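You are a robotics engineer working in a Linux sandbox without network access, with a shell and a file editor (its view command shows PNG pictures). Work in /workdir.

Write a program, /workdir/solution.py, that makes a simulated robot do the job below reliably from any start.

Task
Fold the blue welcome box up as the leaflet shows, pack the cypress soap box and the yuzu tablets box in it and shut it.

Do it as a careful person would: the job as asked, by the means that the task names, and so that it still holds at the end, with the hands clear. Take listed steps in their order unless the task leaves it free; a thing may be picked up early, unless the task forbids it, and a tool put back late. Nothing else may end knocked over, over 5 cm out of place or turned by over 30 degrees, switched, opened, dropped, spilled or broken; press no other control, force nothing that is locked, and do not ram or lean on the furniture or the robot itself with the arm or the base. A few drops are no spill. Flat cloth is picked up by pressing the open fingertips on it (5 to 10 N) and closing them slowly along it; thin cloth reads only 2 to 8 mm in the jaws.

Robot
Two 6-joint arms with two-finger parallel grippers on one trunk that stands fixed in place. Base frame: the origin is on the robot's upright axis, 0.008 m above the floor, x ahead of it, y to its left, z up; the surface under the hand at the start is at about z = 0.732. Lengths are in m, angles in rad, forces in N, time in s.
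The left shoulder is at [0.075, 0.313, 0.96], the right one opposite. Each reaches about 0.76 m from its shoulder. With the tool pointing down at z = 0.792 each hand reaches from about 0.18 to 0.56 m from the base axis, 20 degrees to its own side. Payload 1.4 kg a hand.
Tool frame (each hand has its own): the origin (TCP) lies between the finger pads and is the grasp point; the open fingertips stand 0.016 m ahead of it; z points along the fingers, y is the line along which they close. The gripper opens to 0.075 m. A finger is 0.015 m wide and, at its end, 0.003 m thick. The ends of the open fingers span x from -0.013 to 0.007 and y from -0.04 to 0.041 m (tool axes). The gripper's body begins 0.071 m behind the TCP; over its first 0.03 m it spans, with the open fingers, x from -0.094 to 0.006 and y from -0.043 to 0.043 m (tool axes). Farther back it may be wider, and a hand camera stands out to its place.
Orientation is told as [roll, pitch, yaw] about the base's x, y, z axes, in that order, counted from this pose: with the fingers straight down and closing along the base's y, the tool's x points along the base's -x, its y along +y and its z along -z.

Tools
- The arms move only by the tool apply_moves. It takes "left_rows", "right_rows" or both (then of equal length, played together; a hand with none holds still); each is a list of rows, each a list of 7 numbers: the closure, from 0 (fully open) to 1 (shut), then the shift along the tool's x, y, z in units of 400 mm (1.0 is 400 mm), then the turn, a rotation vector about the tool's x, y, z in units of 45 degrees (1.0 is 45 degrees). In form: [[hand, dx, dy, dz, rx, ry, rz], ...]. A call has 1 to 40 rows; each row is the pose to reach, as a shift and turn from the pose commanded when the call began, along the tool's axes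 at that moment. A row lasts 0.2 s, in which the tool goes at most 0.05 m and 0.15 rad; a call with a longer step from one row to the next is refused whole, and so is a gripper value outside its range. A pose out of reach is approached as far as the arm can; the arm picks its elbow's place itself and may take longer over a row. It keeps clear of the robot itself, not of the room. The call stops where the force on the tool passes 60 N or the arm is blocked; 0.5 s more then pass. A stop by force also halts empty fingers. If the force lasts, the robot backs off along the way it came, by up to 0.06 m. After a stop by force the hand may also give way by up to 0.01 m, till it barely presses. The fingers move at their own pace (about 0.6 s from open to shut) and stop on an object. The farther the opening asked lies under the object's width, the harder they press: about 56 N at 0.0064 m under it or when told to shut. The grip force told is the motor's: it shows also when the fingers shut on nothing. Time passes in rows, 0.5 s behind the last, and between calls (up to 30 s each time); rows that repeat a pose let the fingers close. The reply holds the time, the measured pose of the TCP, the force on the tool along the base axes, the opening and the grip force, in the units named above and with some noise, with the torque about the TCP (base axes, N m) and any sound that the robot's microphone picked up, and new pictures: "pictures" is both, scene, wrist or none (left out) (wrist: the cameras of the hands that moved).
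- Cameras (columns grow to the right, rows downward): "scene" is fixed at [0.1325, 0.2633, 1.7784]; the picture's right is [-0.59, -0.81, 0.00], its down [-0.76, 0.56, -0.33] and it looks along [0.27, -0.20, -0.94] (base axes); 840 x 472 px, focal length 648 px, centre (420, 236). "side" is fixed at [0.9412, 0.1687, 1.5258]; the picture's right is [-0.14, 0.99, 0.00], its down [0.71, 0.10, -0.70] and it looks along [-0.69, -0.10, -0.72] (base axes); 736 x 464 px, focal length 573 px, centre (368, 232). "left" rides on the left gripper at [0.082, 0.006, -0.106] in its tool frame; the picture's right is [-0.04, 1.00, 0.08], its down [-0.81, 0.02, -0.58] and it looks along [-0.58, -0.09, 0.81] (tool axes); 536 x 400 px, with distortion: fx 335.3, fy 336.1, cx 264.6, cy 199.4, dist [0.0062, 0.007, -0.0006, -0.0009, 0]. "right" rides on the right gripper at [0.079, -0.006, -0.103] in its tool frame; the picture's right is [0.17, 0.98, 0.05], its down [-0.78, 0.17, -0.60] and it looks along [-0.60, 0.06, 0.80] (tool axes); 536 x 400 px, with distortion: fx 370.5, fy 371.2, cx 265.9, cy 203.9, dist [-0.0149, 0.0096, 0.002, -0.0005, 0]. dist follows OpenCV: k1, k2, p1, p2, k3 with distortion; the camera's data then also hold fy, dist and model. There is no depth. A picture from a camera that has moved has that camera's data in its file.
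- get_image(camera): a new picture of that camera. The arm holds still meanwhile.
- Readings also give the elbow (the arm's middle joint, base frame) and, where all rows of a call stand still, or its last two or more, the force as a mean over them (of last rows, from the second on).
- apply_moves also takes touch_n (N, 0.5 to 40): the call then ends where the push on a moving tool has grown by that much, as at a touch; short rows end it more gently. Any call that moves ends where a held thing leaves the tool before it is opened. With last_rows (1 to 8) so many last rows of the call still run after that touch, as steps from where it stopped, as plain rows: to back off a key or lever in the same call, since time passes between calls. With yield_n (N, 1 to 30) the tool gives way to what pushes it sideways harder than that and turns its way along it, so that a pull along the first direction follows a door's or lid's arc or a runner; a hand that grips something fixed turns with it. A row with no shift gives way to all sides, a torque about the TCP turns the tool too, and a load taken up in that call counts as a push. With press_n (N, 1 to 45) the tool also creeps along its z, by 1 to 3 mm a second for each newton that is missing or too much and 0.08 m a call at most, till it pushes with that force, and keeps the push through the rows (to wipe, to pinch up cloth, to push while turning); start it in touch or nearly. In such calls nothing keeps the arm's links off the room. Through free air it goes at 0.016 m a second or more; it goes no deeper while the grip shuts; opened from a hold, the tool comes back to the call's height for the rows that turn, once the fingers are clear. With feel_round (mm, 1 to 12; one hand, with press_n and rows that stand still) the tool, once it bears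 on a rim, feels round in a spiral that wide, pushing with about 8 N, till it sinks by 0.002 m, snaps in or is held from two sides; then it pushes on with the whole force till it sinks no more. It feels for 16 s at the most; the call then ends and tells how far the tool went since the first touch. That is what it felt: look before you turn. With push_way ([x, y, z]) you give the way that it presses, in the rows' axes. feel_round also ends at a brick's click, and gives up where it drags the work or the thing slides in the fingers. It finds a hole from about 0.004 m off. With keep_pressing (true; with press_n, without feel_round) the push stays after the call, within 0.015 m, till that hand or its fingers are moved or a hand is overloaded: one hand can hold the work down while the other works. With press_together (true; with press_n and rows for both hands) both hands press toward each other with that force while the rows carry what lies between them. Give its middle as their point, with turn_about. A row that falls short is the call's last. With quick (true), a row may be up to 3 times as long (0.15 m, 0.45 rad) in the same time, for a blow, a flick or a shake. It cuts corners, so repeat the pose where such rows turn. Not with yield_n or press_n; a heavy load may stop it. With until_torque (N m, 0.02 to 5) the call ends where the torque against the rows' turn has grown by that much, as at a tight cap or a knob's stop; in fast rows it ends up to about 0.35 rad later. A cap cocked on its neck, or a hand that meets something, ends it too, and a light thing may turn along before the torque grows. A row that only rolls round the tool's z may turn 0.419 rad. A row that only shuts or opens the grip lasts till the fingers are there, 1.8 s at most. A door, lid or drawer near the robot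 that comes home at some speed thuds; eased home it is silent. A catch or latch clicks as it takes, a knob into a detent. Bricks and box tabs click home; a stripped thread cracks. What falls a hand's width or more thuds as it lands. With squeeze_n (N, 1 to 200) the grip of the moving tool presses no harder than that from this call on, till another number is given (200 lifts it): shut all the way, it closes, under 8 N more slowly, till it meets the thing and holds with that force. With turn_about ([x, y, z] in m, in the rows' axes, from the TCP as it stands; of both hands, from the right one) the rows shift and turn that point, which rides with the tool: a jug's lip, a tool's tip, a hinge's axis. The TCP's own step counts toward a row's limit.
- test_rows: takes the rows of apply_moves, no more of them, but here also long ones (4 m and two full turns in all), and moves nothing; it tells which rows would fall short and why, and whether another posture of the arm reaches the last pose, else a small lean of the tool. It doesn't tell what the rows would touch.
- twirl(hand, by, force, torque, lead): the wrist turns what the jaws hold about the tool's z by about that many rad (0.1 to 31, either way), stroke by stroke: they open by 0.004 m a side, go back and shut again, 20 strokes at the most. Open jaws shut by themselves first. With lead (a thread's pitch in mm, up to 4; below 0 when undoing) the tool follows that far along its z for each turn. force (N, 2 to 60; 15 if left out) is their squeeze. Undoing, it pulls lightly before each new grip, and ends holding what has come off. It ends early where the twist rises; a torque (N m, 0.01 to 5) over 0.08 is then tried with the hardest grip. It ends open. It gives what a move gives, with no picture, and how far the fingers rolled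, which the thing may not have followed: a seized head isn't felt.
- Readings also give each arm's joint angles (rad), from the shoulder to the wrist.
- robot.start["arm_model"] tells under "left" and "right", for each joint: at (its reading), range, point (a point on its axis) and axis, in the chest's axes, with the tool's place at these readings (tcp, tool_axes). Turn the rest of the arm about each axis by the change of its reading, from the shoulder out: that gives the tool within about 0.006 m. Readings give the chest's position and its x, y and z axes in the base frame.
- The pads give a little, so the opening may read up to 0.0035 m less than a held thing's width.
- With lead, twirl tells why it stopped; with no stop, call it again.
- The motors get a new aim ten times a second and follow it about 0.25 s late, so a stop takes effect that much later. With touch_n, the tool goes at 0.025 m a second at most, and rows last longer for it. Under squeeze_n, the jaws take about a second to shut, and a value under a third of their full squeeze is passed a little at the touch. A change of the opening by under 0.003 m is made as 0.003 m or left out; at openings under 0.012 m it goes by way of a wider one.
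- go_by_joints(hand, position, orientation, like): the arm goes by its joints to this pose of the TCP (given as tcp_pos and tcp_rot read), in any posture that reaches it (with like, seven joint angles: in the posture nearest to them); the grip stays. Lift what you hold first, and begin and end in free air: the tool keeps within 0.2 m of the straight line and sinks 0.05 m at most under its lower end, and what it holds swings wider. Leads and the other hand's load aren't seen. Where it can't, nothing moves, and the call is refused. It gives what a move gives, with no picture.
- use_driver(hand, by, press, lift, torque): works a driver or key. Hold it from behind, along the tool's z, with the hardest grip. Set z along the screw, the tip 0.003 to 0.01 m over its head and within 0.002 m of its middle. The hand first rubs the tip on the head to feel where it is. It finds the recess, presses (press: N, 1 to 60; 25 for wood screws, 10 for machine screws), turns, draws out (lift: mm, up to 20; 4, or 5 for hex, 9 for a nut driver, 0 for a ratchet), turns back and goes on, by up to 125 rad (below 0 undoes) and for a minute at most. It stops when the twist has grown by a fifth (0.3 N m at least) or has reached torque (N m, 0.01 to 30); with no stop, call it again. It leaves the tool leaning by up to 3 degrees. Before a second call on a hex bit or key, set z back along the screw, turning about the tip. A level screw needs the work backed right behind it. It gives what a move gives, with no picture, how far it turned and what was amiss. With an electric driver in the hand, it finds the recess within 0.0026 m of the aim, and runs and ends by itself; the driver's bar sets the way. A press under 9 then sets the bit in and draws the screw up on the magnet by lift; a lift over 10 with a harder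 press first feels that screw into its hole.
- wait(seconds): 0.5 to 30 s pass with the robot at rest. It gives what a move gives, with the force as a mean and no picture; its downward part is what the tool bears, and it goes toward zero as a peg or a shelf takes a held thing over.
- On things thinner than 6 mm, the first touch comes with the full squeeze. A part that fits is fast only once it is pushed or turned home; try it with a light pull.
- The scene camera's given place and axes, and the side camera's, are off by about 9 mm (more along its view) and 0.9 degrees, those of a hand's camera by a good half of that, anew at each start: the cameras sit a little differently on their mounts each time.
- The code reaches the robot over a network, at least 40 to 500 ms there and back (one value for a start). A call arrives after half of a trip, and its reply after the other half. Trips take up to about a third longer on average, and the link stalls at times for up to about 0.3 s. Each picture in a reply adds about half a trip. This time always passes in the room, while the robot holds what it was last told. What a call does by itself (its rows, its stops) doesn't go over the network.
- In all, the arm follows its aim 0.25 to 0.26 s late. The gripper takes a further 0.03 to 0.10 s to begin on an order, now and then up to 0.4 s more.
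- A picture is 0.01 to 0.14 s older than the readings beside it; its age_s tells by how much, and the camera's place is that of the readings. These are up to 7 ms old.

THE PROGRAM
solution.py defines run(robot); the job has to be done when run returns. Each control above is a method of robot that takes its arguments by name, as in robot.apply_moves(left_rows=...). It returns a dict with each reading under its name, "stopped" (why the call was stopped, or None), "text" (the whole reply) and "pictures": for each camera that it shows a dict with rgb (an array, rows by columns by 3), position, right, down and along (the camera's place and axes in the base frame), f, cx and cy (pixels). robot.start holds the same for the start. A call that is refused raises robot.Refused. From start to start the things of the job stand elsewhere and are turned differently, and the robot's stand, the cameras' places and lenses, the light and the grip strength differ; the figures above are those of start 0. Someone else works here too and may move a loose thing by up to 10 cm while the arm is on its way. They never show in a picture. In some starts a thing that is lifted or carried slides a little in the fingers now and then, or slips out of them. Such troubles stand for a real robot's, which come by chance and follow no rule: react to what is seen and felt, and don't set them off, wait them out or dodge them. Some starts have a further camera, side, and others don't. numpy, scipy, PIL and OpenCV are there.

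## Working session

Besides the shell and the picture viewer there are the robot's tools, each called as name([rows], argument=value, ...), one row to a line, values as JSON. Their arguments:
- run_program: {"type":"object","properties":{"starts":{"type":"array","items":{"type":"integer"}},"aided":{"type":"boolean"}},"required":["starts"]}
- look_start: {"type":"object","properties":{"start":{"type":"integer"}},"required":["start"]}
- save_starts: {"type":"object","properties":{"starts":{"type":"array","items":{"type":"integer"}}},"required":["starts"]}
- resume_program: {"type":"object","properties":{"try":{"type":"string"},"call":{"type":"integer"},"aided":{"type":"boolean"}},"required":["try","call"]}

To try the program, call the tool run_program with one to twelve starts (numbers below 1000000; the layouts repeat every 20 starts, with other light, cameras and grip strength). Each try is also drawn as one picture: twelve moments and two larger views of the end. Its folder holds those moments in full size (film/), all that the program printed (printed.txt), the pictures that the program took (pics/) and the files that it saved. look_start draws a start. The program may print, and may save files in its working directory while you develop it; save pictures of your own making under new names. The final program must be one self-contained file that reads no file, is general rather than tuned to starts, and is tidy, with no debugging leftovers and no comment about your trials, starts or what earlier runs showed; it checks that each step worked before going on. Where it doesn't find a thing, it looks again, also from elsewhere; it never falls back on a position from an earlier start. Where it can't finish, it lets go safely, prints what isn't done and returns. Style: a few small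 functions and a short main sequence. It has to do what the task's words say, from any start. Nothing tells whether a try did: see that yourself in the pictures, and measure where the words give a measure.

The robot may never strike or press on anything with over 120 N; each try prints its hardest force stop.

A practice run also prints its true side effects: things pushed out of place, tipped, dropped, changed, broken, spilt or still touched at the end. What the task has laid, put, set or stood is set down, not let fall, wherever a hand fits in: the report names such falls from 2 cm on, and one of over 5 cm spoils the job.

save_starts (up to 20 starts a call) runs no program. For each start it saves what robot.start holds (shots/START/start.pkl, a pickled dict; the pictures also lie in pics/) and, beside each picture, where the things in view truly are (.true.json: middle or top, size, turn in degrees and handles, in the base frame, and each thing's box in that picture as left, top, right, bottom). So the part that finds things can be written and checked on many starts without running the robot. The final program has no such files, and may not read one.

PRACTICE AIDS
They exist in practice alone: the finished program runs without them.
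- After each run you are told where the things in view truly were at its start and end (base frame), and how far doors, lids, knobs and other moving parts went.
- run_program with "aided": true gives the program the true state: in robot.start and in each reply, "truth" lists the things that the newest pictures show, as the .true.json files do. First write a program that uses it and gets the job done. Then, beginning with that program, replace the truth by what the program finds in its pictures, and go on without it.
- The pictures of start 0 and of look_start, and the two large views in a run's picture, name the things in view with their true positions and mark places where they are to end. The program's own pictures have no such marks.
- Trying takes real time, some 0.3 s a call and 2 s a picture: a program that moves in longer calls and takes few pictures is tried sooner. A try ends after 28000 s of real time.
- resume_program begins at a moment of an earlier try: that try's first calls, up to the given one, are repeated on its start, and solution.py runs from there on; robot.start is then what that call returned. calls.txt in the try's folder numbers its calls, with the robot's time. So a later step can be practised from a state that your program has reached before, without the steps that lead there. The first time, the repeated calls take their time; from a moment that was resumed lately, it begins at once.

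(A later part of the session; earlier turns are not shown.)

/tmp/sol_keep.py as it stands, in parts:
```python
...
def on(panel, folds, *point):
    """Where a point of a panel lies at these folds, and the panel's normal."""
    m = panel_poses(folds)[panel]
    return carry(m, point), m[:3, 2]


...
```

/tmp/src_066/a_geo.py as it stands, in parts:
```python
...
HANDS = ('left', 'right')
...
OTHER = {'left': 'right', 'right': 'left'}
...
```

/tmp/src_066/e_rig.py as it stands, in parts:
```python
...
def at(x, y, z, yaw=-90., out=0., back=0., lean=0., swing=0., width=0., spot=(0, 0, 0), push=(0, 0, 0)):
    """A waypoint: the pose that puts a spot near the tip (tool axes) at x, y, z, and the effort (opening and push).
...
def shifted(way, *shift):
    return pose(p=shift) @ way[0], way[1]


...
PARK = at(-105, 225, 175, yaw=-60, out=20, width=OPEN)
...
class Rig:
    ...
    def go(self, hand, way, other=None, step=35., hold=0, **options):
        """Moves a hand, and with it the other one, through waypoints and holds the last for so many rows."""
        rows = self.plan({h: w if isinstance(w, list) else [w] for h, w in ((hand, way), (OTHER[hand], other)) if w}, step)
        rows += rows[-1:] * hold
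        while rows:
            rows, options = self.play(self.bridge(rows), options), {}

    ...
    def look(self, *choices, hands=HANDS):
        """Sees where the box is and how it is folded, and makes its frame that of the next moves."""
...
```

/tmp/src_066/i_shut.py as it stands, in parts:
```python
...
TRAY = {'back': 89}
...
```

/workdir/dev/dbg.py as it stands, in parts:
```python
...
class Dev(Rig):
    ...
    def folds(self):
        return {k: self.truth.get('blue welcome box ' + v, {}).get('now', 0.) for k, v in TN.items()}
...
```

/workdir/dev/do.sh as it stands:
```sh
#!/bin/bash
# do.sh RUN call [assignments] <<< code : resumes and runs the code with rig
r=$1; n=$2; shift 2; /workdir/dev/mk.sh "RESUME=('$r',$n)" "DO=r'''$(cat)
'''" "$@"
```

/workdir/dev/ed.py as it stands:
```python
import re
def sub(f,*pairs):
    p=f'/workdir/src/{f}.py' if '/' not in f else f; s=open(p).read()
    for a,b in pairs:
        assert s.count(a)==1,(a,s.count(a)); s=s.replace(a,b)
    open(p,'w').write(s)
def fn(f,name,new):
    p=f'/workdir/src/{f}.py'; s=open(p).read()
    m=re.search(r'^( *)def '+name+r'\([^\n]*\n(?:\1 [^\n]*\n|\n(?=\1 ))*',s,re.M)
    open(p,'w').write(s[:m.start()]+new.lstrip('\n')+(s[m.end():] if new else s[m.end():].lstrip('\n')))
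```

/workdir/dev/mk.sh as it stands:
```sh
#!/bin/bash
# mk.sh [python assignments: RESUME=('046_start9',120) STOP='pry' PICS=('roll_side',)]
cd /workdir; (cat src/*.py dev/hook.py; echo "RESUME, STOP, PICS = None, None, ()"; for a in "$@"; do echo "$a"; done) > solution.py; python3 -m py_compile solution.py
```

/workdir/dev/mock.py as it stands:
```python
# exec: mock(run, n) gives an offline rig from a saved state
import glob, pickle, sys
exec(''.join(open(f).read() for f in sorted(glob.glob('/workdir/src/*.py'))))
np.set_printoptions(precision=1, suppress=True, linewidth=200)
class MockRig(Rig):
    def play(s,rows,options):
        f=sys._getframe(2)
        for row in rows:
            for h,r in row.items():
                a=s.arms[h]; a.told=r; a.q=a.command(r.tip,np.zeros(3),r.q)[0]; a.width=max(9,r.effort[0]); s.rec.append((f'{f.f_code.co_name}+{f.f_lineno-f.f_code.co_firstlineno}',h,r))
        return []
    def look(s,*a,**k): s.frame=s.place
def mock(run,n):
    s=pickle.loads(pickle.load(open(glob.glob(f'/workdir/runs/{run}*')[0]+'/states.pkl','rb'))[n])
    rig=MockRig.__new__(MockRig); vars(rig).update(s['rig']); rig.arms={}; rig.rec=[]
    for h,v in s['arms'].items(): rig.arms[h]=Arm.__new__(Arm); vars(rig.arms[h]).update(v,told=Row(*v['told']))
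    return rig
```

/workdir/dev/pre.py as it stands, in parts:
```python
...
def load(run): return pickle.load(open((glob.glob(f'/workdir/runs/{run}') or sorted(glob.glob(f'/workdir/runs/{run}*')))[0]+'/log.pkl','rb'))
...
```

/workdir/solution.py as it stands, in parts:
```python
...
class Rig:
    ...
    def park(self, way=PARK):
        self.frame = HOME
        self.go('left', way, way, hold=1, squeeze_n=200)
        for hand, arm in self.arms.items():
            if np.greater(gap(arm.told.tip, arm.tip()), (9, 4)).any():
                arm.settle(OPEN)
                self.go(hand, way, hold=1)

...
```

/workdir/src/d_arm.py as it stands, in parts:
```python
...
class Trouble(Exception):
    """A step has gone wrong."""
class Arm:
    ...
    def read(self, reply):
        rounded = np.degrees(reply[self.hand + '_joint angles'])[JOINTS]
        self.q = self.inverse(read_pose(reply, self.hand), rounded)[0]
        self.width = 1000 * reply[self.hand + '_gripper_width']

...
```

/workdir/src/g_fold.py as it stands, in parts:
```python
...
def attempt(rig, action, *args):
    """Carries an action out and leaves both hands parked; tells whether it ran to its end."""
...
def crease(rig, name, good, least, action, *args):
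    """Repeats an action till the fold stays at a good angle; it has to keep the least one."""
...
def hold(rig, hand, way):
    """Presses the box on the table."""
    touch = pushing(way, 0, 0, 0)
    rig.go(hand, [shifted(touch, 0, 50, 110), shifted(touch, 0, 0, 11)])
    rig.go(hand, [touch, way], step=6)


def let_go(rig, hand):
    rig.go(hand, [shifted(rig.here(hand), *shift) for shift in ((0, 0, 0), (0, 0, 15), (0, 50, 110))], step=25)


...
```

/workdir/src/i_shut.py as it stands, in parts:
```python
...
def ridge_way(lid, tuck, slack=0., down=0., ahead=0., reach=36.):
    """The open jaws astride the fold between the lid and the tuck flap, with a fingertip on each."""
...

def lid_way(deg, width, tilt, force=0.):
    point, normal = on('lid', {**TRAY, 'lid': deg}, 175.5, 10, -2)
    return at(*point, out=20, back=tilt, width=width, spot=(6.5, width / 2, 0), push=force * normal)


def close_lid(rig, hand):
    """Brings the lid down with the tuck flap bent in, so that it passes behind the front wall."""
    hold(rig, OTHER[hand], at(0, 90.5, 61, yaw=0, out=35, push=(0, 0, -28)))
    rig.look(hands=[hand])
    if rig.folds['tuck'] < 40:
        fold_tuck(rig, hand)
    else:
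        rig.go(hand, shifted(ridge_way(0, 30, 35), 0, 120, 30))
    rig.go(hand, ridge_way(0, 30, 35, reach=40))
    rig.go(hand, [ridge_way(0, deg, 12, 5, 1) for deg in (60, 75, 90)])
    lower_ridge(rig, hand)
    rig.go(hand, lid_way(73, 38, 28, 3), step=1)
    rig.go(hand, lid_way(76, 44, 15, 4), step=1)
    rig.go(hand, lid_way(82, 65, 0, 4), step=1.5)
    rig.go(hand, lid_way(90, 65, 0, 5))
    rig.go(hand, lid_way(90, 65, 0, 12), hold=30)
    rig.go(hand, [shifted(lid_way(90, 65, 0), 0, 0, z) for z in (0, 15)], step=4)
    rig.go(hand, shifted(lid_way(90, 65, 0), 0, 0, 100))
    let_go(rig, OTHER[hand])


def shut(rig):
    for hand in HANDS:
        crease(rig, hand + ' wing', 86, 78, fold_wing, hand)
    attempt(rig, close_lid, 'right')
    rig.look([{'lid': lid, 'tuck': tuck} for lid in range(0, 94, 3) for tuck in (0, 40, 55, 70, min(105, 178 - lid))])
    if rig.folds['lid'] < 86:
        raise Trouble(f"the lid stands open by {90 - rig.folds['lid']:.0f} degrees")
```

```bash
cd /workdir && (nohup python3 dev/tl.py 071 066 > /tmp/tl.txt 2>&1 &) ; sleep 3; cat > /tmp/e.py <<'EOF'
exec(open('/workdir/dev/ed.py').read())
sub('i_shut',("""def close_lid(rig, hand):
""","""def hold_side(rig, hand):
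    \"\"\"Presses the box on the table by the top of a side wall, where the hand is out of the lid's way.\"\"\"
    hold(rig, hand, at(0, 90, 61, yaw=0, out=35, push=(0, 0, -28)))
    rig.look(hands=[OTHER[hand]])


def open_lid(rig, hand):
    \"\"\"Pushes a lid whose tuck flap has missed back up, and beyond, so that it stays upright.\"\"\"
    def way(lid):
        edge = on('tuck', {**TRAY, 'lid': lid, 'tuck': rig.folds['tuck']}, 261, 10, 0)[0]
        return at(*edge - (3, 0, 14), out=20, push=(2, 0, 0))

    hold_side(rig, OTHER[hand])
    ways = [way(lid) for lid in np.linspace(rig.folds['lid'] + 5, -45, 12)]
    rig.go(hand, [shifted(ways[0], -30, 0, z) for z in (70, 0)])
    rig.go(hand, ways, hold=20)
    rig.go(hand, [*ways[:-6:-1], shifted(ways[-5], -90, 0, 20), PARK])
    let_go(rig, OTHER[hand])


def close_lid(rig, hand):
"""),("""    hold(rig, OTHER[hand], at(0, 90.5, 61, yaw=0, out=35, push=(0, 0, -28)))
    rig.look(hands=[hand])
""","""    hold_side(rig, OTHER[hand])
"""))
fn('i_shut','shut','''def shut(rig):
    states = [{'lid': lid, 'tuck': tuck} for lid in range(-9, 94, 3) for tuck in (0, 40, 55, 70, min(105, 178 - lid))]
    for _ in range(5):
        if rig.folds['lid'] < 20:
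            for hand in HANDS:
                crease(rig, hand + ' wing', 86, 78, fold_wing, hand)
        attempt(rig, close_lid if rig.folds['lid'] < 20 else open_lid, 'right')
        rig.look(states)
        if rig.folds['lid'] > 86:
            return
    raise Trouble(f"the lid stands open by {90 - rig.folds['lid']:.0f} degrees")
''')
EOF
python3 /tmp/e.py; python3 - <<'EOF'
import pickle
print(list(pickle.load(open('/workdir/runs/077_start29/states.pkl','rb'))), list(pickle.load(open('/workdir/runs/071_start37/states.pkl','rb')))[-3:])
EOF
dev/do.sh 071_start29 386 "FINE=('lid','tuck')" <<'EOF'
G=close_lid.__globals__; _lr=lower_ridge
def bad(rig,hand):
    G['lower_ridge']=_lr
    rig.go(hand,[ridge_way(l,t,0,4) for l,t in ((4,105),(20,110),(35,115),(35,70),(60,70))])
G['lower_ridge']=bad
shut(rig)
EOF
```

```text
[386] [385, 404, 423]
```

resume_program(try="071_start29", call=386, aided=true)

```text
start 29: the program ran to its end; ended at 1062 s after 66 calls; force stops 0; side effects: none; picture: runs/080_start29/film.png
truly, at the start (base frame, m): blue welcome box middle [0.345, 0.054, 0.749], turned -93.0 degrees; cypress soap box middle [0.515, -0.247, 0.757], turned 140.0 degrees; blue welcome box inside top [0.349, 0.054, 0.751], turned -93.0 degrees; yuzu tablets box middle [0.573, 0.34, 0.756], turned 129.0 degrees; blue welcome box left inner wall middle [0.356, 0.24, 0.749], turned to -0.0 degrees (shut 90.0, open 0.0); blue welcome box right inner wall middle [0.334, -0.132, 0.749], turned to -0.0 degrees (shut 90.0, open 0.0); blue welcome box left wall top middle [0.354, 0.208, 0.749], turned to -0.0 degrees (shut 90.0, open 0.0); blue welcome box left front ear middle [0.273, 0.171, 0.749], turned to -0.0 degrees (shut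 90.0, open 0.0); blue welcome box right wall top middle [0.336, -0.101, 0.749], turned to -0.0 degrees (shut 90.0, open 0.0); blue welcome box left outer wall middle [0.352, 0.176, 0.749], turned to -0.0 degrees (shut 90.0, open 0.0); blue welcome box right outer wall middle [0.338, -0.068, 0.749], turned to -0.0 degrees (shut 90.0, open 0.0); blue welcome box right front ear middle [0.26, -0.054, 0.749], turned to -0.0 degrees (shut 90.0, open 0.0)
truly, at the end (base frame, m): blue welcome box middle [0.384, 0.007, 0.749], turned -93.0 degrees; blue welcome box left wall top middle [0.389, 0.097, 0.807], turned to 93.8 degrees (shut 90.0, open 0.0); blue welcome box right wall top middle [0.38, -0.083, 0.807], turned to 91.8 degrees (shut 90.0, open 0.0); blue welcome box left outer wall middle [0.389, 0.1, 0.778], turned to 89.5 degrees (shut 90.0, open 0.0); blue welcome box left lid wing middle [0.39, 0.088, 0.784], turned to 91.6 degrees (shut 90.0, open 0.0); blue welcome box left inner wall middle [0.389, 0.093, 0.778], turned to 85.5 degrees (shut 90.0, open 0.0); blue welcome box right outer wall middle [0.38, -0.086, 0.778], turned to 89.5 degrees (shut 90.0, open 0.0); blue welcome box right inner wall middle [0.38, -0.079, 0.779], turned to 87.4 degrees (shut 90.0, open 0.0); blue welcome box right lid wing middle [0.381, -0.074, 0.784], turned to 92.8 degrees (shut 90.0, open 0.0); blue welcome box front wall middle [0.333, 0.01, 0.778], turned to 89.3 degrees (shut 90.0, open 0.0); blue welcome box tuck flap middle [0.336, 0.01, 0.777], turned to 88.0 degrees (shut 90.0, open 0.0); blue welcome box lid middle [0.385, 0.007, 0.805], turned to 91.5 degrees (shut 90.0, open 0.0); blue welcome box back wall middle [0.435, 0.004, 0.778], turned to 91.1 degrees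 (shut 90.0, open 0.0)
truly, parts that move: blue welcome box left inner wall turns from 90 (shut) to 0 (open) degrees: -0 at the start, -0 to 85.5 on the way, 85.5 at the end; blue welcome box right inner wall turns from 90 (shut) to 0 (open) degrees: -0 at the start, -0 to 87.4 on the way, 87.4 at the end; blue welcome box left wall top turns from 90 (shut) to 0 (open) degrees: -0 at the start, -0 to 93.8 on the way, 93.8 at the end; blue welcome box left front ear turns from 90 (shut) to 0 (open) degrees: -0 at the start, -0 to -0 on the way, -0 at the end; blue welcome box right wall top turns from 90 (shut) to 0 (open) degrees: -0 at the start, -0 to 91.9 on the way, 91.8 at the end; blue welcome box left outer wall turns from 90 (shut) to 0 (open) degrees: -0 at the start, -0 to 90.4 on the way, 89.5 at the end; blue welcome box right outer wall turns from 90 (shut) to 0 (open) degrees: -0 at the start, -0 to 89.5 on the way, 89.5 at the end; blue welcome box right front ear turns from 90 (shut) to 0 (open) degrees: -0 at the start, -0 to -0 on the way, -0 at the end
STOP 280 s
```

```bash
cd /workdir && cat runs/080_start29/trace.txt | cut -c1-130 | awk '$2>=406' | head -70
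```

```text
1 406 close_lid+16 lid=53|| r -45,5,162 e2,2,-3 52.8 43.2
1 407 let_go+1 || l -3,138,169 e-1,-1,-2 52.8 43.2
1 408 park+2 || l -104,224,175 e1,-1,0 r -103,225,175 e2,0,0 52.8 43.2
0 408   c 12,0,-89 z3 t0 y 14,-2,90 z22 t0
0 411   look 380,10,-2 e0,1,0 lid53+2 tuck43-2
0 411 open_lid right
1 412 hold+3 || l 1,89,74 e1,-1,2 52.8 43.2
1 413 hold+4 || l -2,91,55 e-2,1,-6 52.8 43.2
0 415   look 380,10,-2 e0,1,0 
1 416 open_lid+8 || r -107,8,92 e10,-2,4 52.8 43.2
1 417 open_lid+9 back=89 lid=-36 tuck=30|| r 116,26,172 e-8,16,5 -36.1 30.5
1 418 open_lid+10 lid=-5 tuck=42|| r -103,225,176 e2,0,1 -5.1 42.0
1 419 let_go+1 || l -2,138,169 e-2,-2,-2 -5.1 42.0
1 420 park+2 || l -106,224,175 e-1,-1,0 r -105,225,174 e0,0,-1 -5.1 42.0
0 423   look 381,9,-2 e2,0,0 lid-5-1 tuck42-0
0 423 close_lid right
1 424 hold+3 || l 0,89,74 e0,-1,2 -5.1 42.0
1 425 hold+4 || l -2,92,55 e-2,2,-6 -5.1 42.0
0 427   look 382,10,-2 e2,0,0 
1 428 close_lid+6 || r 63,125,226 e1,1,0 -5.1 42.0
1 429 close_lid+7 || r 62,5,201 e0,1,2 -4.2 42.6
1 430 close_lid+8 lid=8 tuck=87|| r 36,9,157 e-6,5,-6 8.0 87.1
1 431 lower_ridge+6 lid=17 tuck=97|| r 18,9,144 e-12,5,-6 16.6 97.0
1 432 lower_ridge+6 lid=25|| r 6,9,135 e-12,5,-8 25.0 97.6
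1 433 lower_ridge+6 lid=33|| r -3,9,125 e-13,6,-7 33.1 96.0
1 434 lower_ridge+6 tuck=99|| r -4,9,124 e-9,5,-1 33.8 99.4
1 435 lower_ridge+6 lid=36 tuck=117|| r -3,10,118 e-2,6,0 36.1 117.2
1 436 lower_ridge+6 lid=44 tuck=116|| r -10,10,110 e-4,6,-2 44.1 115.5
1 437 lower_ridge+6 lid=50|| r -16,10,103 e-4,6,-2 50.3 115.1
1 438 lower_ridge+6 lid=56|| r -20,10,96 e-4,6,-3 56.4 114.7
1 439 lower_ridge+6 lid=62|| r -24,9,88 e-5,5,-4 62.2 114.2
1 440 lower_ridge+6 lid=67|| r -26,10,82 e-4,6,-4 67.0 114.1
1 441 close_lid+10 lid=74 tuck=105|| r -32,8,71 e-4,4,-3 74.4 105.1
1 442 close_lid+11 lid=78 tuck=99|| r -36,7,70 e-2,3,-4 78.0 99.2
1 443 close_lid+12 back=90 lid=82 tuck=96|| r -43,6,70 e2,2,-4 82.1 96.5
1 444 close_lid+13 lid=92 tuck=88|| r -44,6,60 e2,2,-4 91.5 88.1
1 445 close_lid+14 || r -46,6,58 e1,3,-6 91.5 88.0
1 446 close_lid+15 || r -45,6,76 e1,2,-3 91.5 88.0
1 447 close_lid+16 || r -44,5,161 e2,1,-4 91.5 88.0
1 448 let_go+1 || l -3,139,169 e-2,-1,-2 91.5 88.0
1 449 park+2 || l -105,224,175 e0,-1,0 r -103,224,175 e2,-1,0 91.5 88.0
0 449   c 12,-1,-89 z3 t0 y 14,-2,90 z22 t0
0 452   look 380,10,-2 e0,1,0 lid92-1 tuck88-4
0 452 STOP
```

```bash
cd /workdir && cat > /tmp/e.py <<'EOF'
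exec(open('/workdir/dev/ed.py').read())
sub('i_shut',("""    rig.go(hand, lid_way(90, 65, 0, 5))
    rig.go(hand, lid_way(90, 65, 0, 12), hold=30)
    rig.go(hand, [shifted(lid_way(90, 65, 0), 0, 0, z) for z in (0, 15)], step=4)
    rig.go(hand, shifted(lid_way(90, 65, 0), 0, 0, 100))
""","""    press_lid(rig, hand)
"""),("+ 5, -45, 12)","+ 5, -42, 12)"),
("def lid_way(deg, width, tilt, force=0.):\n","def lid_way(deg, force=0., width=65., tilt=0.):\n    \"\"\"The far fingertip on the lid.\"\"\"\n"),
("lid_way(73, 38, 28, 3)","lid_way(73, 3, 38, 28)"),("lid_way(76, 44, 15, 4)","lid_way(76, 4, 44, 15)"),("lid_way(82, 65, 0, 4)","lid_way(82, 4)"),
("def close_lid(rig, hand):\n",'''def press_lid(rig, hand, *approach):
    """Presses the lid home, once its tuck flap is in."""
    rig.go(hand, [*approach, lid_way(90, 5)])
    rig.go(hand, lid_way(90, 12), hold=30)
    rig.go(hand, [shifted(lid_way(90), 0, 0, z) for z in (0, 15)], step=4)
    rig.go(hand, shifted(lid_way(90), 0, 0, 100))


def close_lid(rig, hand):
'''),
("""        attempt(rig, close_lid if rig.folds['lid'] < 20 else open_lid, 'right')
""","""            attempt(rig, close_lid, 'right')
        elif rig.folds['lid'] < 62:
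            attempt(rig, open_lid, 'right')
        else:
            attempt(rig, press_lid, 'right', shifted(lid_way(90), 0, 0, 100))
"""))
EOF
python3 /tmp/e.py; sleep 560; cat /tmp/tl.txt
```

```text
(no output)
```

```bash
for i in $(seq 57); do pgrep -f dev/tl.py >/dev/null || break; sleep 10; done; cat /tmp/tl.txt | cut -c1-330
```

```text
066_start20 n=32 mean [  0.5   0.6   0.3 617.5] min 199.0 3.1s 
066_start21 n=22 mean [  0.8   0.3   0.3 813.2] min 531.0 5.0s 271:e1,1,1 rt70+20 ri108-19 | 278:e1,0,0 rt70+20 ri108-18 | 285:e1,0,0 rt70+19 ri108-18 | 292:e2,0,0 rt70+19 ri107-18 | 299:e2,0,1 rt70+19 ri107-18 | 306:e1,0,0 rt70+19 ri107-17
066_start22 n=34 mean [  0.4   0.5   0.6 576.3] min 185.0 3.0s 143:e-3,-1,0  | 282:e-1,-2,1 lo0+14 lt23-23 | 308:e0,0,1 lo49-28
066_start23 n=32 mean [  0.6   0.5   0.4 636.5] min 157.0 3.0s 167:e-1,1,0 back78-5 | 295:e1,0,0 lo70-36
066_start29 n=21 mean [  0.4   0.3   0.4 778. ] min 401.0 3.8s 181:e0,0,1 lfe-7+6 | 245:e-1,1,1 rt70+21 ri108-18 | 252:e0,0,1 rt70+20 ri108-18 | 259:e0,0,1 rt70+20 ri108-17 | 266:e-1,0,1 rt70+20 ri107-17 | 273:e0,0,0 rt70+20 ri107-17 | 280:e-1,0,0 rt70+20 ri107-17
066_start31 n=33 mean [  1.4   0.8   0.3 632.4] min 225.0 3.3s 318:e1,-1,0 lo63-47 lt8+26 | 435:e3,1,0 
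066_start32 n=32 mean [  0.9   0.8   0.3 600.2] min 141.0 3.2s 366:e5,1,0 
066_start35 n=8 mean [  0.4   0.3   0.2 851.1] min 676.0 3.7s 
066_start36 n=34 mean [  0.5   0.7   0.2 624.3] min 156.0 3.0s 198:e0,1,0 lfe-14+13 rfe-14+13 | 288:e1,1,0 rbe89-10 | 295:e1,1,0 rbe89-9 | 301:e1,0,1 rbe89-9 | 309:e-1,2,0 rbe89-9 | 327:e0,1,0 rbe89-8 | 334:e0,1,0 rbe89-8
066_start37 n=22 mean [  1.    0.6   0.6 864.2] min 754.0 4.9s 
066_start38 n=20 mean [  0.6   0.5   0.3 758.5] min 417.0 3.7s 244:e-1,0,0 rbe89-9 | 250:e-1,-1,0 rbe89-9 | 258:e0,0,0 rbe89-9 | 276:e-1,-1,0 lbe90-9 rbe89-9 | 283:e0,1,0 lbe89-9 rbe89-8
066_start39 n=14 mean [  0.4   0.8   0.2 729.4] min 498.0 4.6s 245:e0,1,0 front78-10 rfe96-98
071_start21 n=30 mean [  0.7   0.5   0.3 611.8] min 145.0 3.5s 285:e0,0,1 lfe89-8 | 292:e0,1,0 lfe89-8
071_start24 n=32 mean [  0.9   0.5   0.4 683.6] min 222.0 3.1s 301:e2,1,-1 rfe89-11 | 308:e2,0,0 rfe89-11
071_start25 n=33 mean [  0.4   0.8   0.3 632.9] min 109.0 3.6s 291:e0,-1,0 lo70-36 | 309:e1,-1,-1 rbe89-8 | 316:e1,-1,0 rbe89-8 | 454:e0,-1,0 tuck88-4
071_start26 n=8 mean [  0.7   0.8   0.1 713.9] min 650.0 2.6s 
071_start27 n=32 mean [  0.5   0.6   0.2 673.1] min 152.0 3.2s 314:e0,0,0 lo69-34
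071_start28 n=34 mean [  0.4   0.4   0.2 630.8] min 200.0 3.4s 
071_start29 n=31 mean [  0.8   0.5   0.4 642.1] min 182.0 3.4s 182:e0,-1,0 lfe-8+8 | 314:e3,1,0  | 338:e3,1,1 
071_start35 n=32 mean [  0.6   0.7   0.2 603.6] min 142.0 3.2s 328:e0,0,0 lo69-35
071_start36 n=31 mean [  0.6   0.5   0.3 577.9] min 169.0 3.4s 256:e0,-1,0 rbe89-11 | 262:e0,0,0 rbe89-11 | 270:e0,1,0 rbe89-11 | 288:e-1,-1,0 rbe89-11 | 295:e0,0,0 rbe89-11
071_start37 n=33 mean [  0.9   0.9   0.5 613.2] min 179.0 3.8s 331:e3,-1,0 
071_start38 n=34 mean [  0.5   0.5   0.2 684.2] min 218.0 3.9s 442:e0,0,0 tuck88-5
071_start39 n=32 mean [  0.4   0.7   0.3 558.9] min 176.0 3.2s 446:e0,1,0 tuck88-4
```

```bash
for i in $(seq 57); do [ -s /tmp/tl.txt ] && break; sleep 10; done; wc /tmp/tl.txt
```

```text
  24  423 2790 /tmp/tl.txt
```

```bash
cd /workdir && cat src/*.py > keep/sol_081.py && python3 -m pyflakes keep/sol_081.py 2>&1 | head -3; dev/mk.sh; tail -3 solution.py; cat > /tmp/t.py <<'EOF'
exec(open('/workdir/dev/mock.py').read())
rig=mock('071_start29',386); close_lid(rig,'right'); rig.park(); press_lid(rig,'right',shifted(lid_way(90),0,0,100)); print(len(rig.rec))
EOF
python3 /tmp/t.py
```

```text
python3.13: No module named pyflakes
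        pickle.dump(dict(log=D.log, arms={h: dict(vars(a), told=None) for h, a in D.rig.arms.items()}), open('log.pkl', 'wb'))
FIX, ONCE, FINE, DO = {}, False, (), None
RESUME, STOP, PICS = None, None, ()
256
```

run_program(starts=[40,42,43,45,46,50,51,52,53,54,57,58], aided=true)

```text
start 40: the program ran to its end; ended at 1054 s after 435 calls; force stops 0; side effects: none; picture: runs/081_start40/film.png
truly, at the start (base frame, m): blue welcome box middle [0.265, -0.015, 0.734], turned -92.0 degrees; cypress soap box middle [0.455, -0.228, 0.741], turned -89.0 degrees; blue welcome box inside top [0.269, -0.015, 0.735], turned -92.0 degrees; yuzu tablets box middle [0.445, 0.401, 0.741], turned -53.0 degrees; blue welcome box left wall top middle [0.27, 0.14, 0.734], turned to -0.0 degrees (shut 90.0, open 0.0); blue welcome box left inner wall middle [0.271, 0.171, 0.734], turned to -0.0 degrees (shut 90.0, open 0.0); blue welcome box left outer wall middle [0.269, 0.107, 0.734], turned to -0.0 degrees (shut 90.0, open 0.0); blue welcome box left back ear middle [0.348, 0.095, 0.734], turned to 0.0 degrees (shut 90.0, open 0.0); blue welcome box left front ear middle [0.189, 0.099, 0.734], turned to -0.0 degrees (shut 90.0, open 0.0); blue welcome box left lid wing middle [0.428, 0.083, 0.734], turned to 0.0 degrees (shut 90.0, open 0.0); blue welcome box back wall middle [0.346, -0.017, 0.734], turned to -0.0 degrees (shut 90.0, open 0.0); blue welcome box front wall middle [0.185, -0.013, 0.734], turned to 0.0 degrees (shut 90.0, open 0.0); blue welcome box lid middle [0.425, -0.02, 0.734], turned to -0.0 degrees (shut 90.0, open 0.0); blue welcome box right inner wall middle [0.26, -0.201, 0.734], turned to -0.0 degrees (shut 90.0,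 open 0.0); blue welcome box tuck flap middle [0.5, -0.022, 0.734], turned to -0.0 degrees (shut 90.0, open 0.0); blue welcome box right back ear middle [0.341, -0.13, 0.734], turned to 0.0 degrees (shut 90.0, open 0.0)
truly, at the end (base frame, m): blue welcome box middle [0.378, -0.005, 0.734], turned -90.0 degrees; cypress soap box middle [0.389, 0.003, 0.744], turned 89.0 degrees; blue welcome box inside top [0.382, -0.005, 0.735], turned -90.0 degrees; yuzu tablets box middle [0.389, -0.005, 0.761], turned -88.0 degrees; blue welcome box right wall top middle [0.379, -0.096, 0.792], turned to 92.0 degrees (shut 90.0, open 0.0); blue welcome box right front ear middle [0.349, -0.096, 0.762], turned to 89.4 degrees (shut 90.0, open 0.0); blue welcome box left wall top middle [0.377, 0.085, 0.792], turned to 91.7 degrees (shut 90.0, open 0.0); blue welcome box right outer wall middle [0.379, -0.099, 0.763], turned to 89.5 degrees (shut 90.0, open 0.0); blue welcome box left front ear middle [0.348, 0.084, 0.762], turned to 89.4 degrees (shut 90.0, open 0.0); blue welcome box right inner wall middle [0.379, -0.092, 0.763], turned to 87.2 degrees (shut 90.0, open 0.0); blue welcome box right lid wing middle [0.38, -0.087, 0.768], turned to 91.6 degrees (shut 90.0, open 0.0); blue welcome box left outer wall middle [0.377, 0.088, 0.763], turned to 89.5 degrees (shut 90.0, open 0.0); blue welcome box left inner wall middle [0.377, 0.081, 0.763], turned to 87.6 degrees (shut 90.0, open 0.0); blue welcome box left lid wing middle [0.378, 0.076, 0.768], turned to 91.1 degrees (shut 90.0, open 0.0); blue welcome box right back ear middle [0.407, -0.095, 0.761], turned to 89.5 degrees (shut 90.0, open 0.0); blue welcome box left back ear middle [0.406, 0.085, 0.761], turned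 to 89.4 degrees (shut 90.0, open 0.0)
truly, parts that move: blue welcome box left wall top turns from 90 (shut) to 0 (open) degrees: -0 at the start, -0 to 99.7 on the way, 91.7 at the end; blue welcome box left inner wall turns from 90 (shut) to 0 (open) degrees: -0 at the start, -0.1 to 109.5 on the way, 87.6 at the end; blue welcome box left outer wall turns from 90 (shut) to 0 (open) degrees: -0 at the start, -0 to 90.4 on the way, 89.5 at the end; blue welcome box left back ear turns from 90 (shut) to 0 (open) degrees: 0 at the start, -25.2 to 147.8 on the way, 89.4 at the end; blue welcome box left front ear turns from 90 (shut) to 0 (open) degrees: -0 at the start, -20.8 to 151.3 on the way, 89.4 at the end; blue welcome box left lid wing turns from 90 (shut) to 0 (open) degrees: 0 at the start, -0.2 to 158 on the way, 91.1 at the end; blue welcome box back wall turns from 90 (shut) to 0 (open) degrees: -0 at the start, -0 to 146.9 on the way, 91.1 at the end; blue welcome box front wall turns from 90 (shut) to 0 (open) degrees: 0 at the start, 0 to 145.6 on the way, 89.3 at the end
DONE 1547 s

start 42: the program ran to its end; ended at 933 s after 448 calls; force stops 0; side effects: none; picture: runs/081_start42/film.png
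truly, at the start (base frame, m): blue welcome box middle [0.424, -0.014, 0.733], turned -55.0 degrees; cypress soap box middle [0.575, -0.233, 0.741], turned -16.0 degrees; blue welcome box inside top [0.428, -0.012, 0.735], turned -55.0 degrees; yuzu tablets box middle [0.501, 0.308, 0.739], turned 144.0 degrees; blue welcome box left wall top middle [0.336, 0.114, 0.733], turned to -0.0 degrees (shut 90.0, open 0.0); blue welcome box left inner wall middle [0.318, 0.139, 0.733], turned to -0.0 degrees (shut 90.0, open 0.0); blue welcome box left outer wall middle [0.355, 0.087, 0.733], turned to -0.0 degrees (shut 90.0, open 0.0); blue welcome box left front ear middle [0.295, 0.034, 0.733], turned to -0.0 degrees (shut 90.0, open 0.0); blue welcome box left back ear middle [0.425, 0.124, 0.733], turned to 0.0 degrees (shut 90.0, open 0.0); blue welcome box front wall middle [0.358, -0.059, 0.733], turned to 0.0 degrees (shut 90.0, open 0.0); blue welcome box left lid wing middle [0.497, 0.162, 0.733], turned to 0.0 degrees (shut 90.0, open 0.0); blue welcome box back wall middle [0.491, 0.032, 0.733], turned to -0.0 degrees (shut 90.0, open 0.0); blue welcome box lid middle [0.555, 0.077, 0.733], turned to -0.0 degrees (shut 90.0, open 0.0); blue welcome box right front ear middle [0.423, -0.151, 0.733], turned to -0.0 degrees (shut 90.0, open 0.0); blue welcome box right outer wall middle [0.494, -0.115, 0.733], turned to -0.0 degrees (shut 90.0, open 0.0); blue welcome box right back ear middle [0.553, -0.061, 0.733], turned to 0.0 degrees (shut 90.0, open 0.0)
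truly, at the end (base frame, m): blue welcome box middle [0.383, -0.004, 0.733], turned -87.0 degrees; cypress soap box middle [0.394, -0.005, 0.744], turned 94.0 degrees; blue welcome box inside top [0.387, -0.004, 0.735], turned -87.0 degrees; yuzu tablets box middle [0.395, -0.007, 0.761], turned 94.0 degrees; blue welcome box right wall top middle [0.388, -0.094, 0.791], turned to 93.8 degrees (shut 90.0, open 0.0); blue welcome box left wall top middle [0.378, 0.086, 0.791], turned to 92.4 degrees (shut 90.0, open 0.0); blue welcome box right front ear middle [0.359, -0.096, 0.761], turned to 89.4 degrees (shut 90.0, open 0.0); blue welcome box left front ear middle [0.349, 0.084, 0.761], turned to 89.4 degrees (shut 90.0, open 0.0); blue welcome box right outer wall middle [0.388, -0.098, 0.762], turned to 89.5 degrees (shut 90.0, open 0.0); blue welcome box right lid wing middle [0.389, -0.086, 0.768], turned to 89.8 degrees (shut 90.0, open 0.0); blue welcome box left outer wall middle [0.378, 0.089, 0.762], turned to 89.5 degrees (shut 90.0, open 0.0); blue welcome box right inner wall middle [0.388, -0.091, 0.763], turned to 85.5 degrees (shut 90.0, open 0.0); blue welcome box left inner wall middle [0.378, 0.082, 0.763], turned to 86.9 degrees (shut 90.0, open 0.0); blue welcome box left lid wing middle [0.379, 0.077, 0.768], turned to 92.8 degrees (shut 90.0, open 0.0); blue welcome box right back ear middle [0.416, -0.093, 0.76], turned to 89.5 degrees (shut 90.0, open 0.0); blue welcome box left back ear middle [0.406, 0.087, 0.76], turned to 89.4 degrees (shut 90.0, open 0.0)
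truly, parts that move: blue welcome box left wall top turns from 90 (shut) to 0 (open) degrees: -0 at the start, -0 to 99.5 on the way, 92.4 at the end; blue welcome box left inner wall turns from 90 (shut) to 0 (open) degrees: -0 at the start, -0 to 111.7 on the way, 86.9 at the end; blue welcome box left outer wall turns from 90 (shut) to 0 (open) degrees: -0 at the start, -0 to 90.5 on the way, 89.5 at the end; blue welcome box left front ear turns from 90 (shut) to 0 (open) degrees: -0 at the start, -17.1 to 149.5 on the way, 89.4 at the end; blue welcome box left back ear turns from 90 (shut) to 0 (open) degrees: 0 at the start, -7.1 to 147.6 on the way, 89.4 at the end; blue welcome box front wall turns from 90 (shut) to 0 (open) degrees: 0 at the start, 0 to 144.9 on the way, 89.3 at the end; blue welcome box left lid wing turns from 90 (shut) to 0 (open) degrees: 0 at the start, -0.3 to 161.9 on the way, 92.8 at the end; blue welcome box back wall turns from 90 (shut) to 0 (open) degrees: -0 at the start, -0 to 139.7 on the way, 91.1 at the end
DONE 1498 s

start 43: the program ran to its end; ended at 881 s after 441 calls; force stops 0; side effects: none; picture: runs/081_start43/film.png
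truly, at the start (base frame, m): blue welcome box middle [0.312, 0.087, 0.739], turned -86.0 degrees; cypress soap box middle [0.396, -0.213, 0.747], turned 151.0 degrees; blue welcome box inside top [0.316, 0.087, 0.74], turned -86.0 degrees; yuzu tablets box middle [0.488, 0.367, 0.745], turned -16.0 degrees; blue welcome box right front ear middle [0.241, -0.031, 0.739], turned to -0.0 degrees (shut 90.0, open 0.0); blue welcome box right wall top middle [0.322, -0.068, 0.739], turned to -0.0 degrees (shut 90.0, open 0.0); blue welcome box right outer wall middle [0.32, -0.036, 0.739], turned to -0.0 degrees (shut 90.0, open 0.0); blue welcome box right inner wall middle [0.324, -0.099, 0.739], turned to -0.0 degrees (shut 90.0, open 0.0); blue welcome box right back ear middle [0.398, -0.021, 0.739], turned to 0.0 degrees (shut 90.0, open 0.0); blue welcome box front wall middle [0.232, 0.081, 0.739], turned to 0.0 degrees (shut 90.0, open 0.0); blue welcome box back wall middle [0.393, 0.092, 0.739], turned to -0.0 degrees (shut 90.0, open 0.0); blue welcome box right lid wing middle [0.478, -0.006, 0.739], turned to 0.0 degrees (shut 90.0, open 0.0); blue welcome box lid middle [0.471, 0.097, 0.739], turned to -0.0 degrees (shut 90.0, open 0.0); blue welcome box left front ear middle [0.226, 0.194, 0.739], turned to -0.0 degrees (shut 90.0, open 0.0); blue welcome box left outer wall middle [0.305, 0.209, 0.739], turned to -0.0 degrees (shut 90.0, open 0.0); blue welcome box left back ear middle [0.384, 0.204, 0.739], turned to 0.0 degrees (shut 90.0, open 0.0)
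truly, at the end (base frame, m): blue welcome box middle [0.384, -0.002, 0.739], turned -91.0 degrees; cypress soap box middle [0.397, -0.003, 0.75], turned -90.0 degrees; blue welcome box inside top [0.388, -0.002, 0.74], turned -91.0 degrees; yuzu tablets box middle [0.4, -0.006, 0.767], turned -90.0 degrees; blue welcome box left wall top middle [0.385, 0.088, 0.796], turned to 93.0 degrees (shut 90.0, open 0.0); blue welcome box right wall top middle [0.383, -0.092, 0.797], turned to 91.6 degrees (shut 90.0, open 0.0); blue welcome box left front ear middle [0.355, 0.088, 0.766], turned to 89.4 degrees (shut 90.0, open 0.0); blue welcome box right front ear middle [0.354, -0.092, 0.766], turned to 89.4 degrees (shut 90.0, open 0.0); blue welcome box left outer wall middle [0.385, 0.091, 0.768], turned to 89.5 degrees (shut 90.0, open 0.0); blue welcome box left lid wing middle [0.386, 0.08, 0.773], turned to 90.6 degrees (shut 90.0, open 0.0); blue welcome box left inner wall middle [0.385, 0.084, 0.768], turned to 86.2 degrees (shut 90.0, open 0.0); blue welcome box right outer wall middle [0.383, -0.096, 0.768], turned to 89.5 degrees (shut 90.0, open 0.0); blue welcome box right lid wing middle [0.384, -0.084, 0.773], turned to 89.6 degrees (shut 90.0, open 0.0); blue welcome box right inner wall middle [0.383, -0.088, 0.768], turned to 87.7 degrees (shut 90.0, open 0.0); blue welcome box left back ear middle [0.413, 0.088, 0.766], turned to 89.4 degrees (shut 90.0, open 0.0); blue welcome box right back ear middle [0.412, -0.092, 0.766], turned to 89.5 degrees (shut 90.0, open 0.0)
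truly, parts that move: blue welcome box right front ear turns from 90 (shut) to 0 (open) degrees: -0 at the start, -16.5 to 149.6 on the way, 89.4 at the end; blue welcome box right wall top turns from 90 (shut) to 0 (open) degrees: -0 at the start, -0.5 to 92.4 on the way, 91.6 at the end; blue welcome box right outer wall turns from 90 (shut) to 0 (open) degrees: -0 at the start, -0 to 90.4 on the way, 89.5 at the end; blue welcome box right inner wall turns from 90 (shut) to 0 (open) degrees: -0 at the start, -0 to 110.7 on the way, 87.7 at the end; blue welcome box right back ear turns from 90 (shut) to 0 (open) degrees: 0 at the start, -12.9 to 147.9 on the way, 89.5 at the end; blue welcome box front wall turns from 90 (shut) to 0 (open) degrees: 0 at the start, 0 to 144.2 on the way, 89.2 at the end; blue welcome box back wall turns from 90 (shut) to 0 (open) degrees: -0 at the start, -0 to 142.4 on the way, 91.2 at the end; blue welcome box right lid wing turns from 90 (shut) to 0 (open) degrees: 0 at the start, 0 to 156.3 on the way, 89.6 at the end
DONE 1461 s

start 45: the program ran to its end; ended at 407 s after 195 calls; force stops 0; side effects: none; picture: runs/081_start45/film.png
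truly, at the start (base frame, m): blue welcome box middle [0.271, 0.055, 0.739], turned -107.0 degrees; cypress soap box middle [0.454, -0.253, 0.746], turned -10.0 degrees; blue welcome box inside top [0.275, 0.054, 0.74], turned -107.0 degrees; yuzu tablets box middle [0.531, 0.332, 0.745], turned -165.0 degrees; blue welcome box right back ear middle [0.314, -0.075, 0.739], turned to 0.0 degrees (shut 90.0, open 0.0); blue welcome box right lid wing middle [0.394, -0.09, 0.739], turned to 0.0 degrees (shut 90.0, open 0.0); blue welcome box right outer wall middle [0.236, -0.062, 0.739], turned to -0.0 degrees (shut 90.0, open 0.0); blue welcome box right wall top middle [0.226, -0.093, 0.739], turned to -0.0 degrees (shut 90.0, open 0.0); blue welcome box back wall middle [0.349, 0.032, 0.739], turned to -0.0 degrees (shut 90.0, open 0.0); blue welcome box right inner wall middle [0.217, -0.123, 0.739], turned to -0.0 degrees (shut 90.0, open 0.0); blue welcome box lid middle [0.424, 0.009, 0.739], turned to -0.0 degrees (shut 90.0, open 0.0); blue welcome box right front ear middle [0.163, -0.029, 0.739], turned to -0.0 degrees (shut 90.0, open 0.0); blue welcome box tuck flap middle [0.496, -0.013, 0.739], turned to -0.0 degrees (shut 90.0, open 0.0); blue welcome box front wall middle [0.195, 0.079, 0.739], turned to 0.0 degrees (shut 90.0, open 0.0); blue welcome box left back ear middle [0.38, 0.14, 0.739], turned to 0.0 degrees (shut 90.0, open 0.0); blue welcome box left lid wing middle [0.454, 0.107, 0.739], turned to 0.0 degrees (shut 90.0, open 0.0)
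truly, at the end (base frame, m): blue welcome box middle [0.337, 0.011, 0.745], turned -94.0 degrees; cypress soap box middle [0.439, -0.269, 0.746], turned -1.0 degrees; blue welcome box inside top [0.341, 0.011, 0.746], turned -94.0 degrees; yuzu tablets box middle [0.531, 0.332, 0.745], turned -165.0 degrees; blue welcome box left front ear middle [0.268, 0.129, 0.761], turned to 0.7 degrees (shut 90.0, open 0.0); blue welcome box right inner wall middle [0.325, -0.175, 0.745], turned to 0.4 degrees (shut 90.0, open 0.0); blue welcome box left inner wall middle [0.349, 0.197, 0.745], turned to -0.0 degrees (shut 90.0, open 0.0); blue welcome box left wall top middle [0.347, 0.166, 0.745], turned to 0.1 degrees (shut 90.0, open 0.0); blue welcome box right wall top middle [0.327, -0.143, 0.745], turned to -0.4 degrees (shut 90.0, open 0.0); blue welcome box right front ear middle [0.253, -0.096, 0.761], turned to 0.0 degrees (shut 90.0, open 0.0); blue welcome box left outer wall middle [0.345, 0.134, 0.745], turned to 0.0 degrees (shut 90.0, open 0.0); blue welcome box right outer wall middle [0.329, -0.111, 0.745], turned to -0.0 degrees (shut 90.0, open 0.0); blue welcome box right back ear middle [0.408, -0.106, 0.739], turned to 0.0 degrees (shut 90.0, open 0.0); blue welcome box left back ear middle [0.423, 0.118, 0.74], turned to 0.4 degrees (shut 90.0, open 0.0); blue welcome box front wall middle [0.259, 0.017, 0.762], turned to 15.5 degrees (shut 90.0, open 0.0); blue welcome box right lid wing middle [0.489, -0.102, 0.74], turned to -0.2 degrees (shut 90.0, open 0.0)
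truly, parts that move: blue welcome box right back ear turns from 90 (shut) to 0 (open) degrees: 0 at the start, 0 to 0 on the way, 0 at the end; blue welcome box right lid wing turns from 90 (shut) to 0 (open) degrees: 0 at the start, -0.2 to 0 on the way, -0.2 at the end; blue welcome box right outer wall turns from 90 (shut) to 0 (open) degrees: -0 at the start, -0 to 0.1 on the way, -0 at the end; blue welcome box right wall top turns from 90 (shut) to 0 (open) degrees: -0 at the start, -0.4 to -0 on the way, -0.4 at the end; blue welcome box back wall turns from 90 (shut) to 0 (open) degrees: -0 at the start, -0 to 39.4 on the way, 8.2 at the end; blue welcome box right inner wall turns from 90 (shut) to 0 (open) degrees: -0 at the start, -0 to 0.5 on the way, 0.4 at the end; blue welcome box lid turns from 90 (shut) to 0 (open) degrees: -0 at the start, -3.4 to 0.1 on the way, -3.1 at the end; blue welcome box right front ear turns from 90 (shut) to 0 (open) degrees: -0 at the start, -0 to -0 on the way, 0 at the end
FAILED the back flap stays at only 8 degrees 665 s

start 46: the program ran to its end; ended at 894 s after 456 calls; force stops 0; side effects: none; picture: runs/081_start46/film.png
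truly, at the start (base frame, m): blue welcome box middle [0.29, 0.174, 0.74], turned -82.0 degrees; cypress soap box middle [0.439, -0.124, 0.747], turned -144.0 degrees; blue welcome box inside top [0.294, 0.175, 0.742], turned -82.0 degrees; yuzu tablets box middle [0.399, 0.504, 0.747], turned 149.0 degrees; blue welcome box right wall top middle [0.311, 0.021, 0.74], turned to -0.0 degrees (shut 90.0, open 0.0); blue welcome box right outer wall middle [0.307, 0.053, 0.74], turned to -0.0 degrees (shut 90.0, open 0.0); blue welcome box right front ear middle [0.227, 0.052, 0.74], turned to -0.0 degrees (shut 90.0, open 0.0); blue welcome box right inner wall middle [0.316, -0.01, 0.74], turned to -0.0 degrees (shut 90.0, open 0.0); blue welcome box right back ear middle [0.384, 0.074, 0.74], turned to 0.0 degrees (shut 90.0, open 0.0); blue welcome box front wall middle [0.211, 0.163, 0.74], turned to 0.0 degrees (shut 90.0, open 0.0); blue welcome box back wall middle [0.37, 0.185, 0.74], turned to -0.0 degrees (shut 90.0, open 0.0); blue welcome box right lid wing middle [0.462, 0.094, 0.74], turned to 0.0 degrees (shut 90.0, open 0.0); blue welcome box lid middle [0.448, 0.196, 0.74], turned to -0.0 degrees (shut 90.0, open 0.0); blue welcome box left front ear middle [0.196, 0.275, 0.74], turned to -0.0 degrees (shut 90.0, open 0.0); blue welcome box left outer wall middle [0.273, 0.296, 0.74], turned to -0.0 degrees (shut 90.0, open 0.0); blue welcome box left inner wall middle [0.265, 0.359, 0.74], turned to -0.0 degrees (shut 90.0, open 0.0)
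truly, at the end (base frame, m): blue welcome box middle [0.386, 0.009, 0.74], turned -91.0 degrees; cypress soap box middle [0.398, 0.006, 0.75], turned -90.0 degrees; blue welcome box inside top [0.39, 0.009, 0.742], turned -91.0 degrees; yuzu tablets box middle [0.397, 0.005, 0.768], turned 89.0 degrees; blue welcome box left wall top middle [0.387, 0.099, 0.798], turned to 94.0 degrees (shut 90.0, open 0.0); blue welcome box left front ear middle [0.358, 0.099, 0.768], turned to 89.4 degrees (shut 90.0, open 0.0); blue welcome box right wall top middle [0.385, -0.081, 0.798], turned to 93.5 degrees (shut 90.0, open 0.0); blue welcome box right front ear middle [0.355, -0.081, 0.768], turned to 89.4 degrees (shut 90.0, open 0.0); blue welcome box left outer wall middle [0.387, 0.102, 0.769], turned to 89.5 degrees (shut 90.0, open 0.0); blue welcome box left lid wing middle [0.388, 0.09, 0.775], turned to 91.3 degrees (shut 90.0, open 0.0); blue welcome box left inner wall middle [0.387, 0.095, 0.77], turned to 85.3 degrees (shut 90.0, open 0.0); blue welcome box right outer wall middle [0.385, -0.085, 0.769], turned to 89.5 degrees (shut 90.0, open 0.0); blue welcome box right inner wall middle [0.385, -0.078, 0.77], turned to 85.8 degrees (shut 90.0, open 0.0); blue welcome box right lid wing middle [0.386, -0.073, 0.775], turned to 91.1 degrees (shut 90.0, open 0.0); blue welcome box left back ear middle [0.415, 0.099, 0.767], turned to 89.5 degrees (shut 90.0, open 0.0); blue welcome box right back ear middle [0.413, -0.082, 0.767], turned to 89.5 degrees (shut 90.0, open 0.0)
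truly, parts that move: blue welcome box right wall top turns from 90 (shut) to 0 (open) degrees: -0 at the start, -0.6 to 98.4 on the way, 93.5 at the end; blue welcome box right outer wall turns from 90 (shut) to 0 (open) degrees: -0 at the start, -0.1 to 90.4 on the way, 89.5 at the end; blue welcome box right front ear turns from 90 (shut) to 0 (open) degrees: -0 at the start, -21.7 to 150.1 on the way, 89.4 at the end; blue welcome box right inner wall turns from 90 (shut) to 0 (open) degrees: -0 at the start, -0.1 to 111.2 on the way, 85.8 at the end; blue welcome box right back ear turns from 90 (shut) to 0 (open) degrees: 0 at the start, -16.5 to 148.5 on the way, 89.5 at the end; blue welcome box front wall turns from 90 (shut) to 0 (open) degrees: 0 at the start, 0 to 146.3 on the way, 89.2 at the end; blue welcome box back wall turns from 90 (shut) to 0 (open) degrees: -0 at the start, -0 to 143.9 on the way, 91.3 at the end; blue welcome box right lid wing turns from 90 (shut) to 0 (open) degrees: 0 at the start, -0.1 to 158.5 on the way, 91.1 at the end
DONE 1421 s

start 50: the program ran to its end; ended at 947 s after 455 calls; force stops 0; side effects: gift tablets broken; picture: runs/081_start50/film.png
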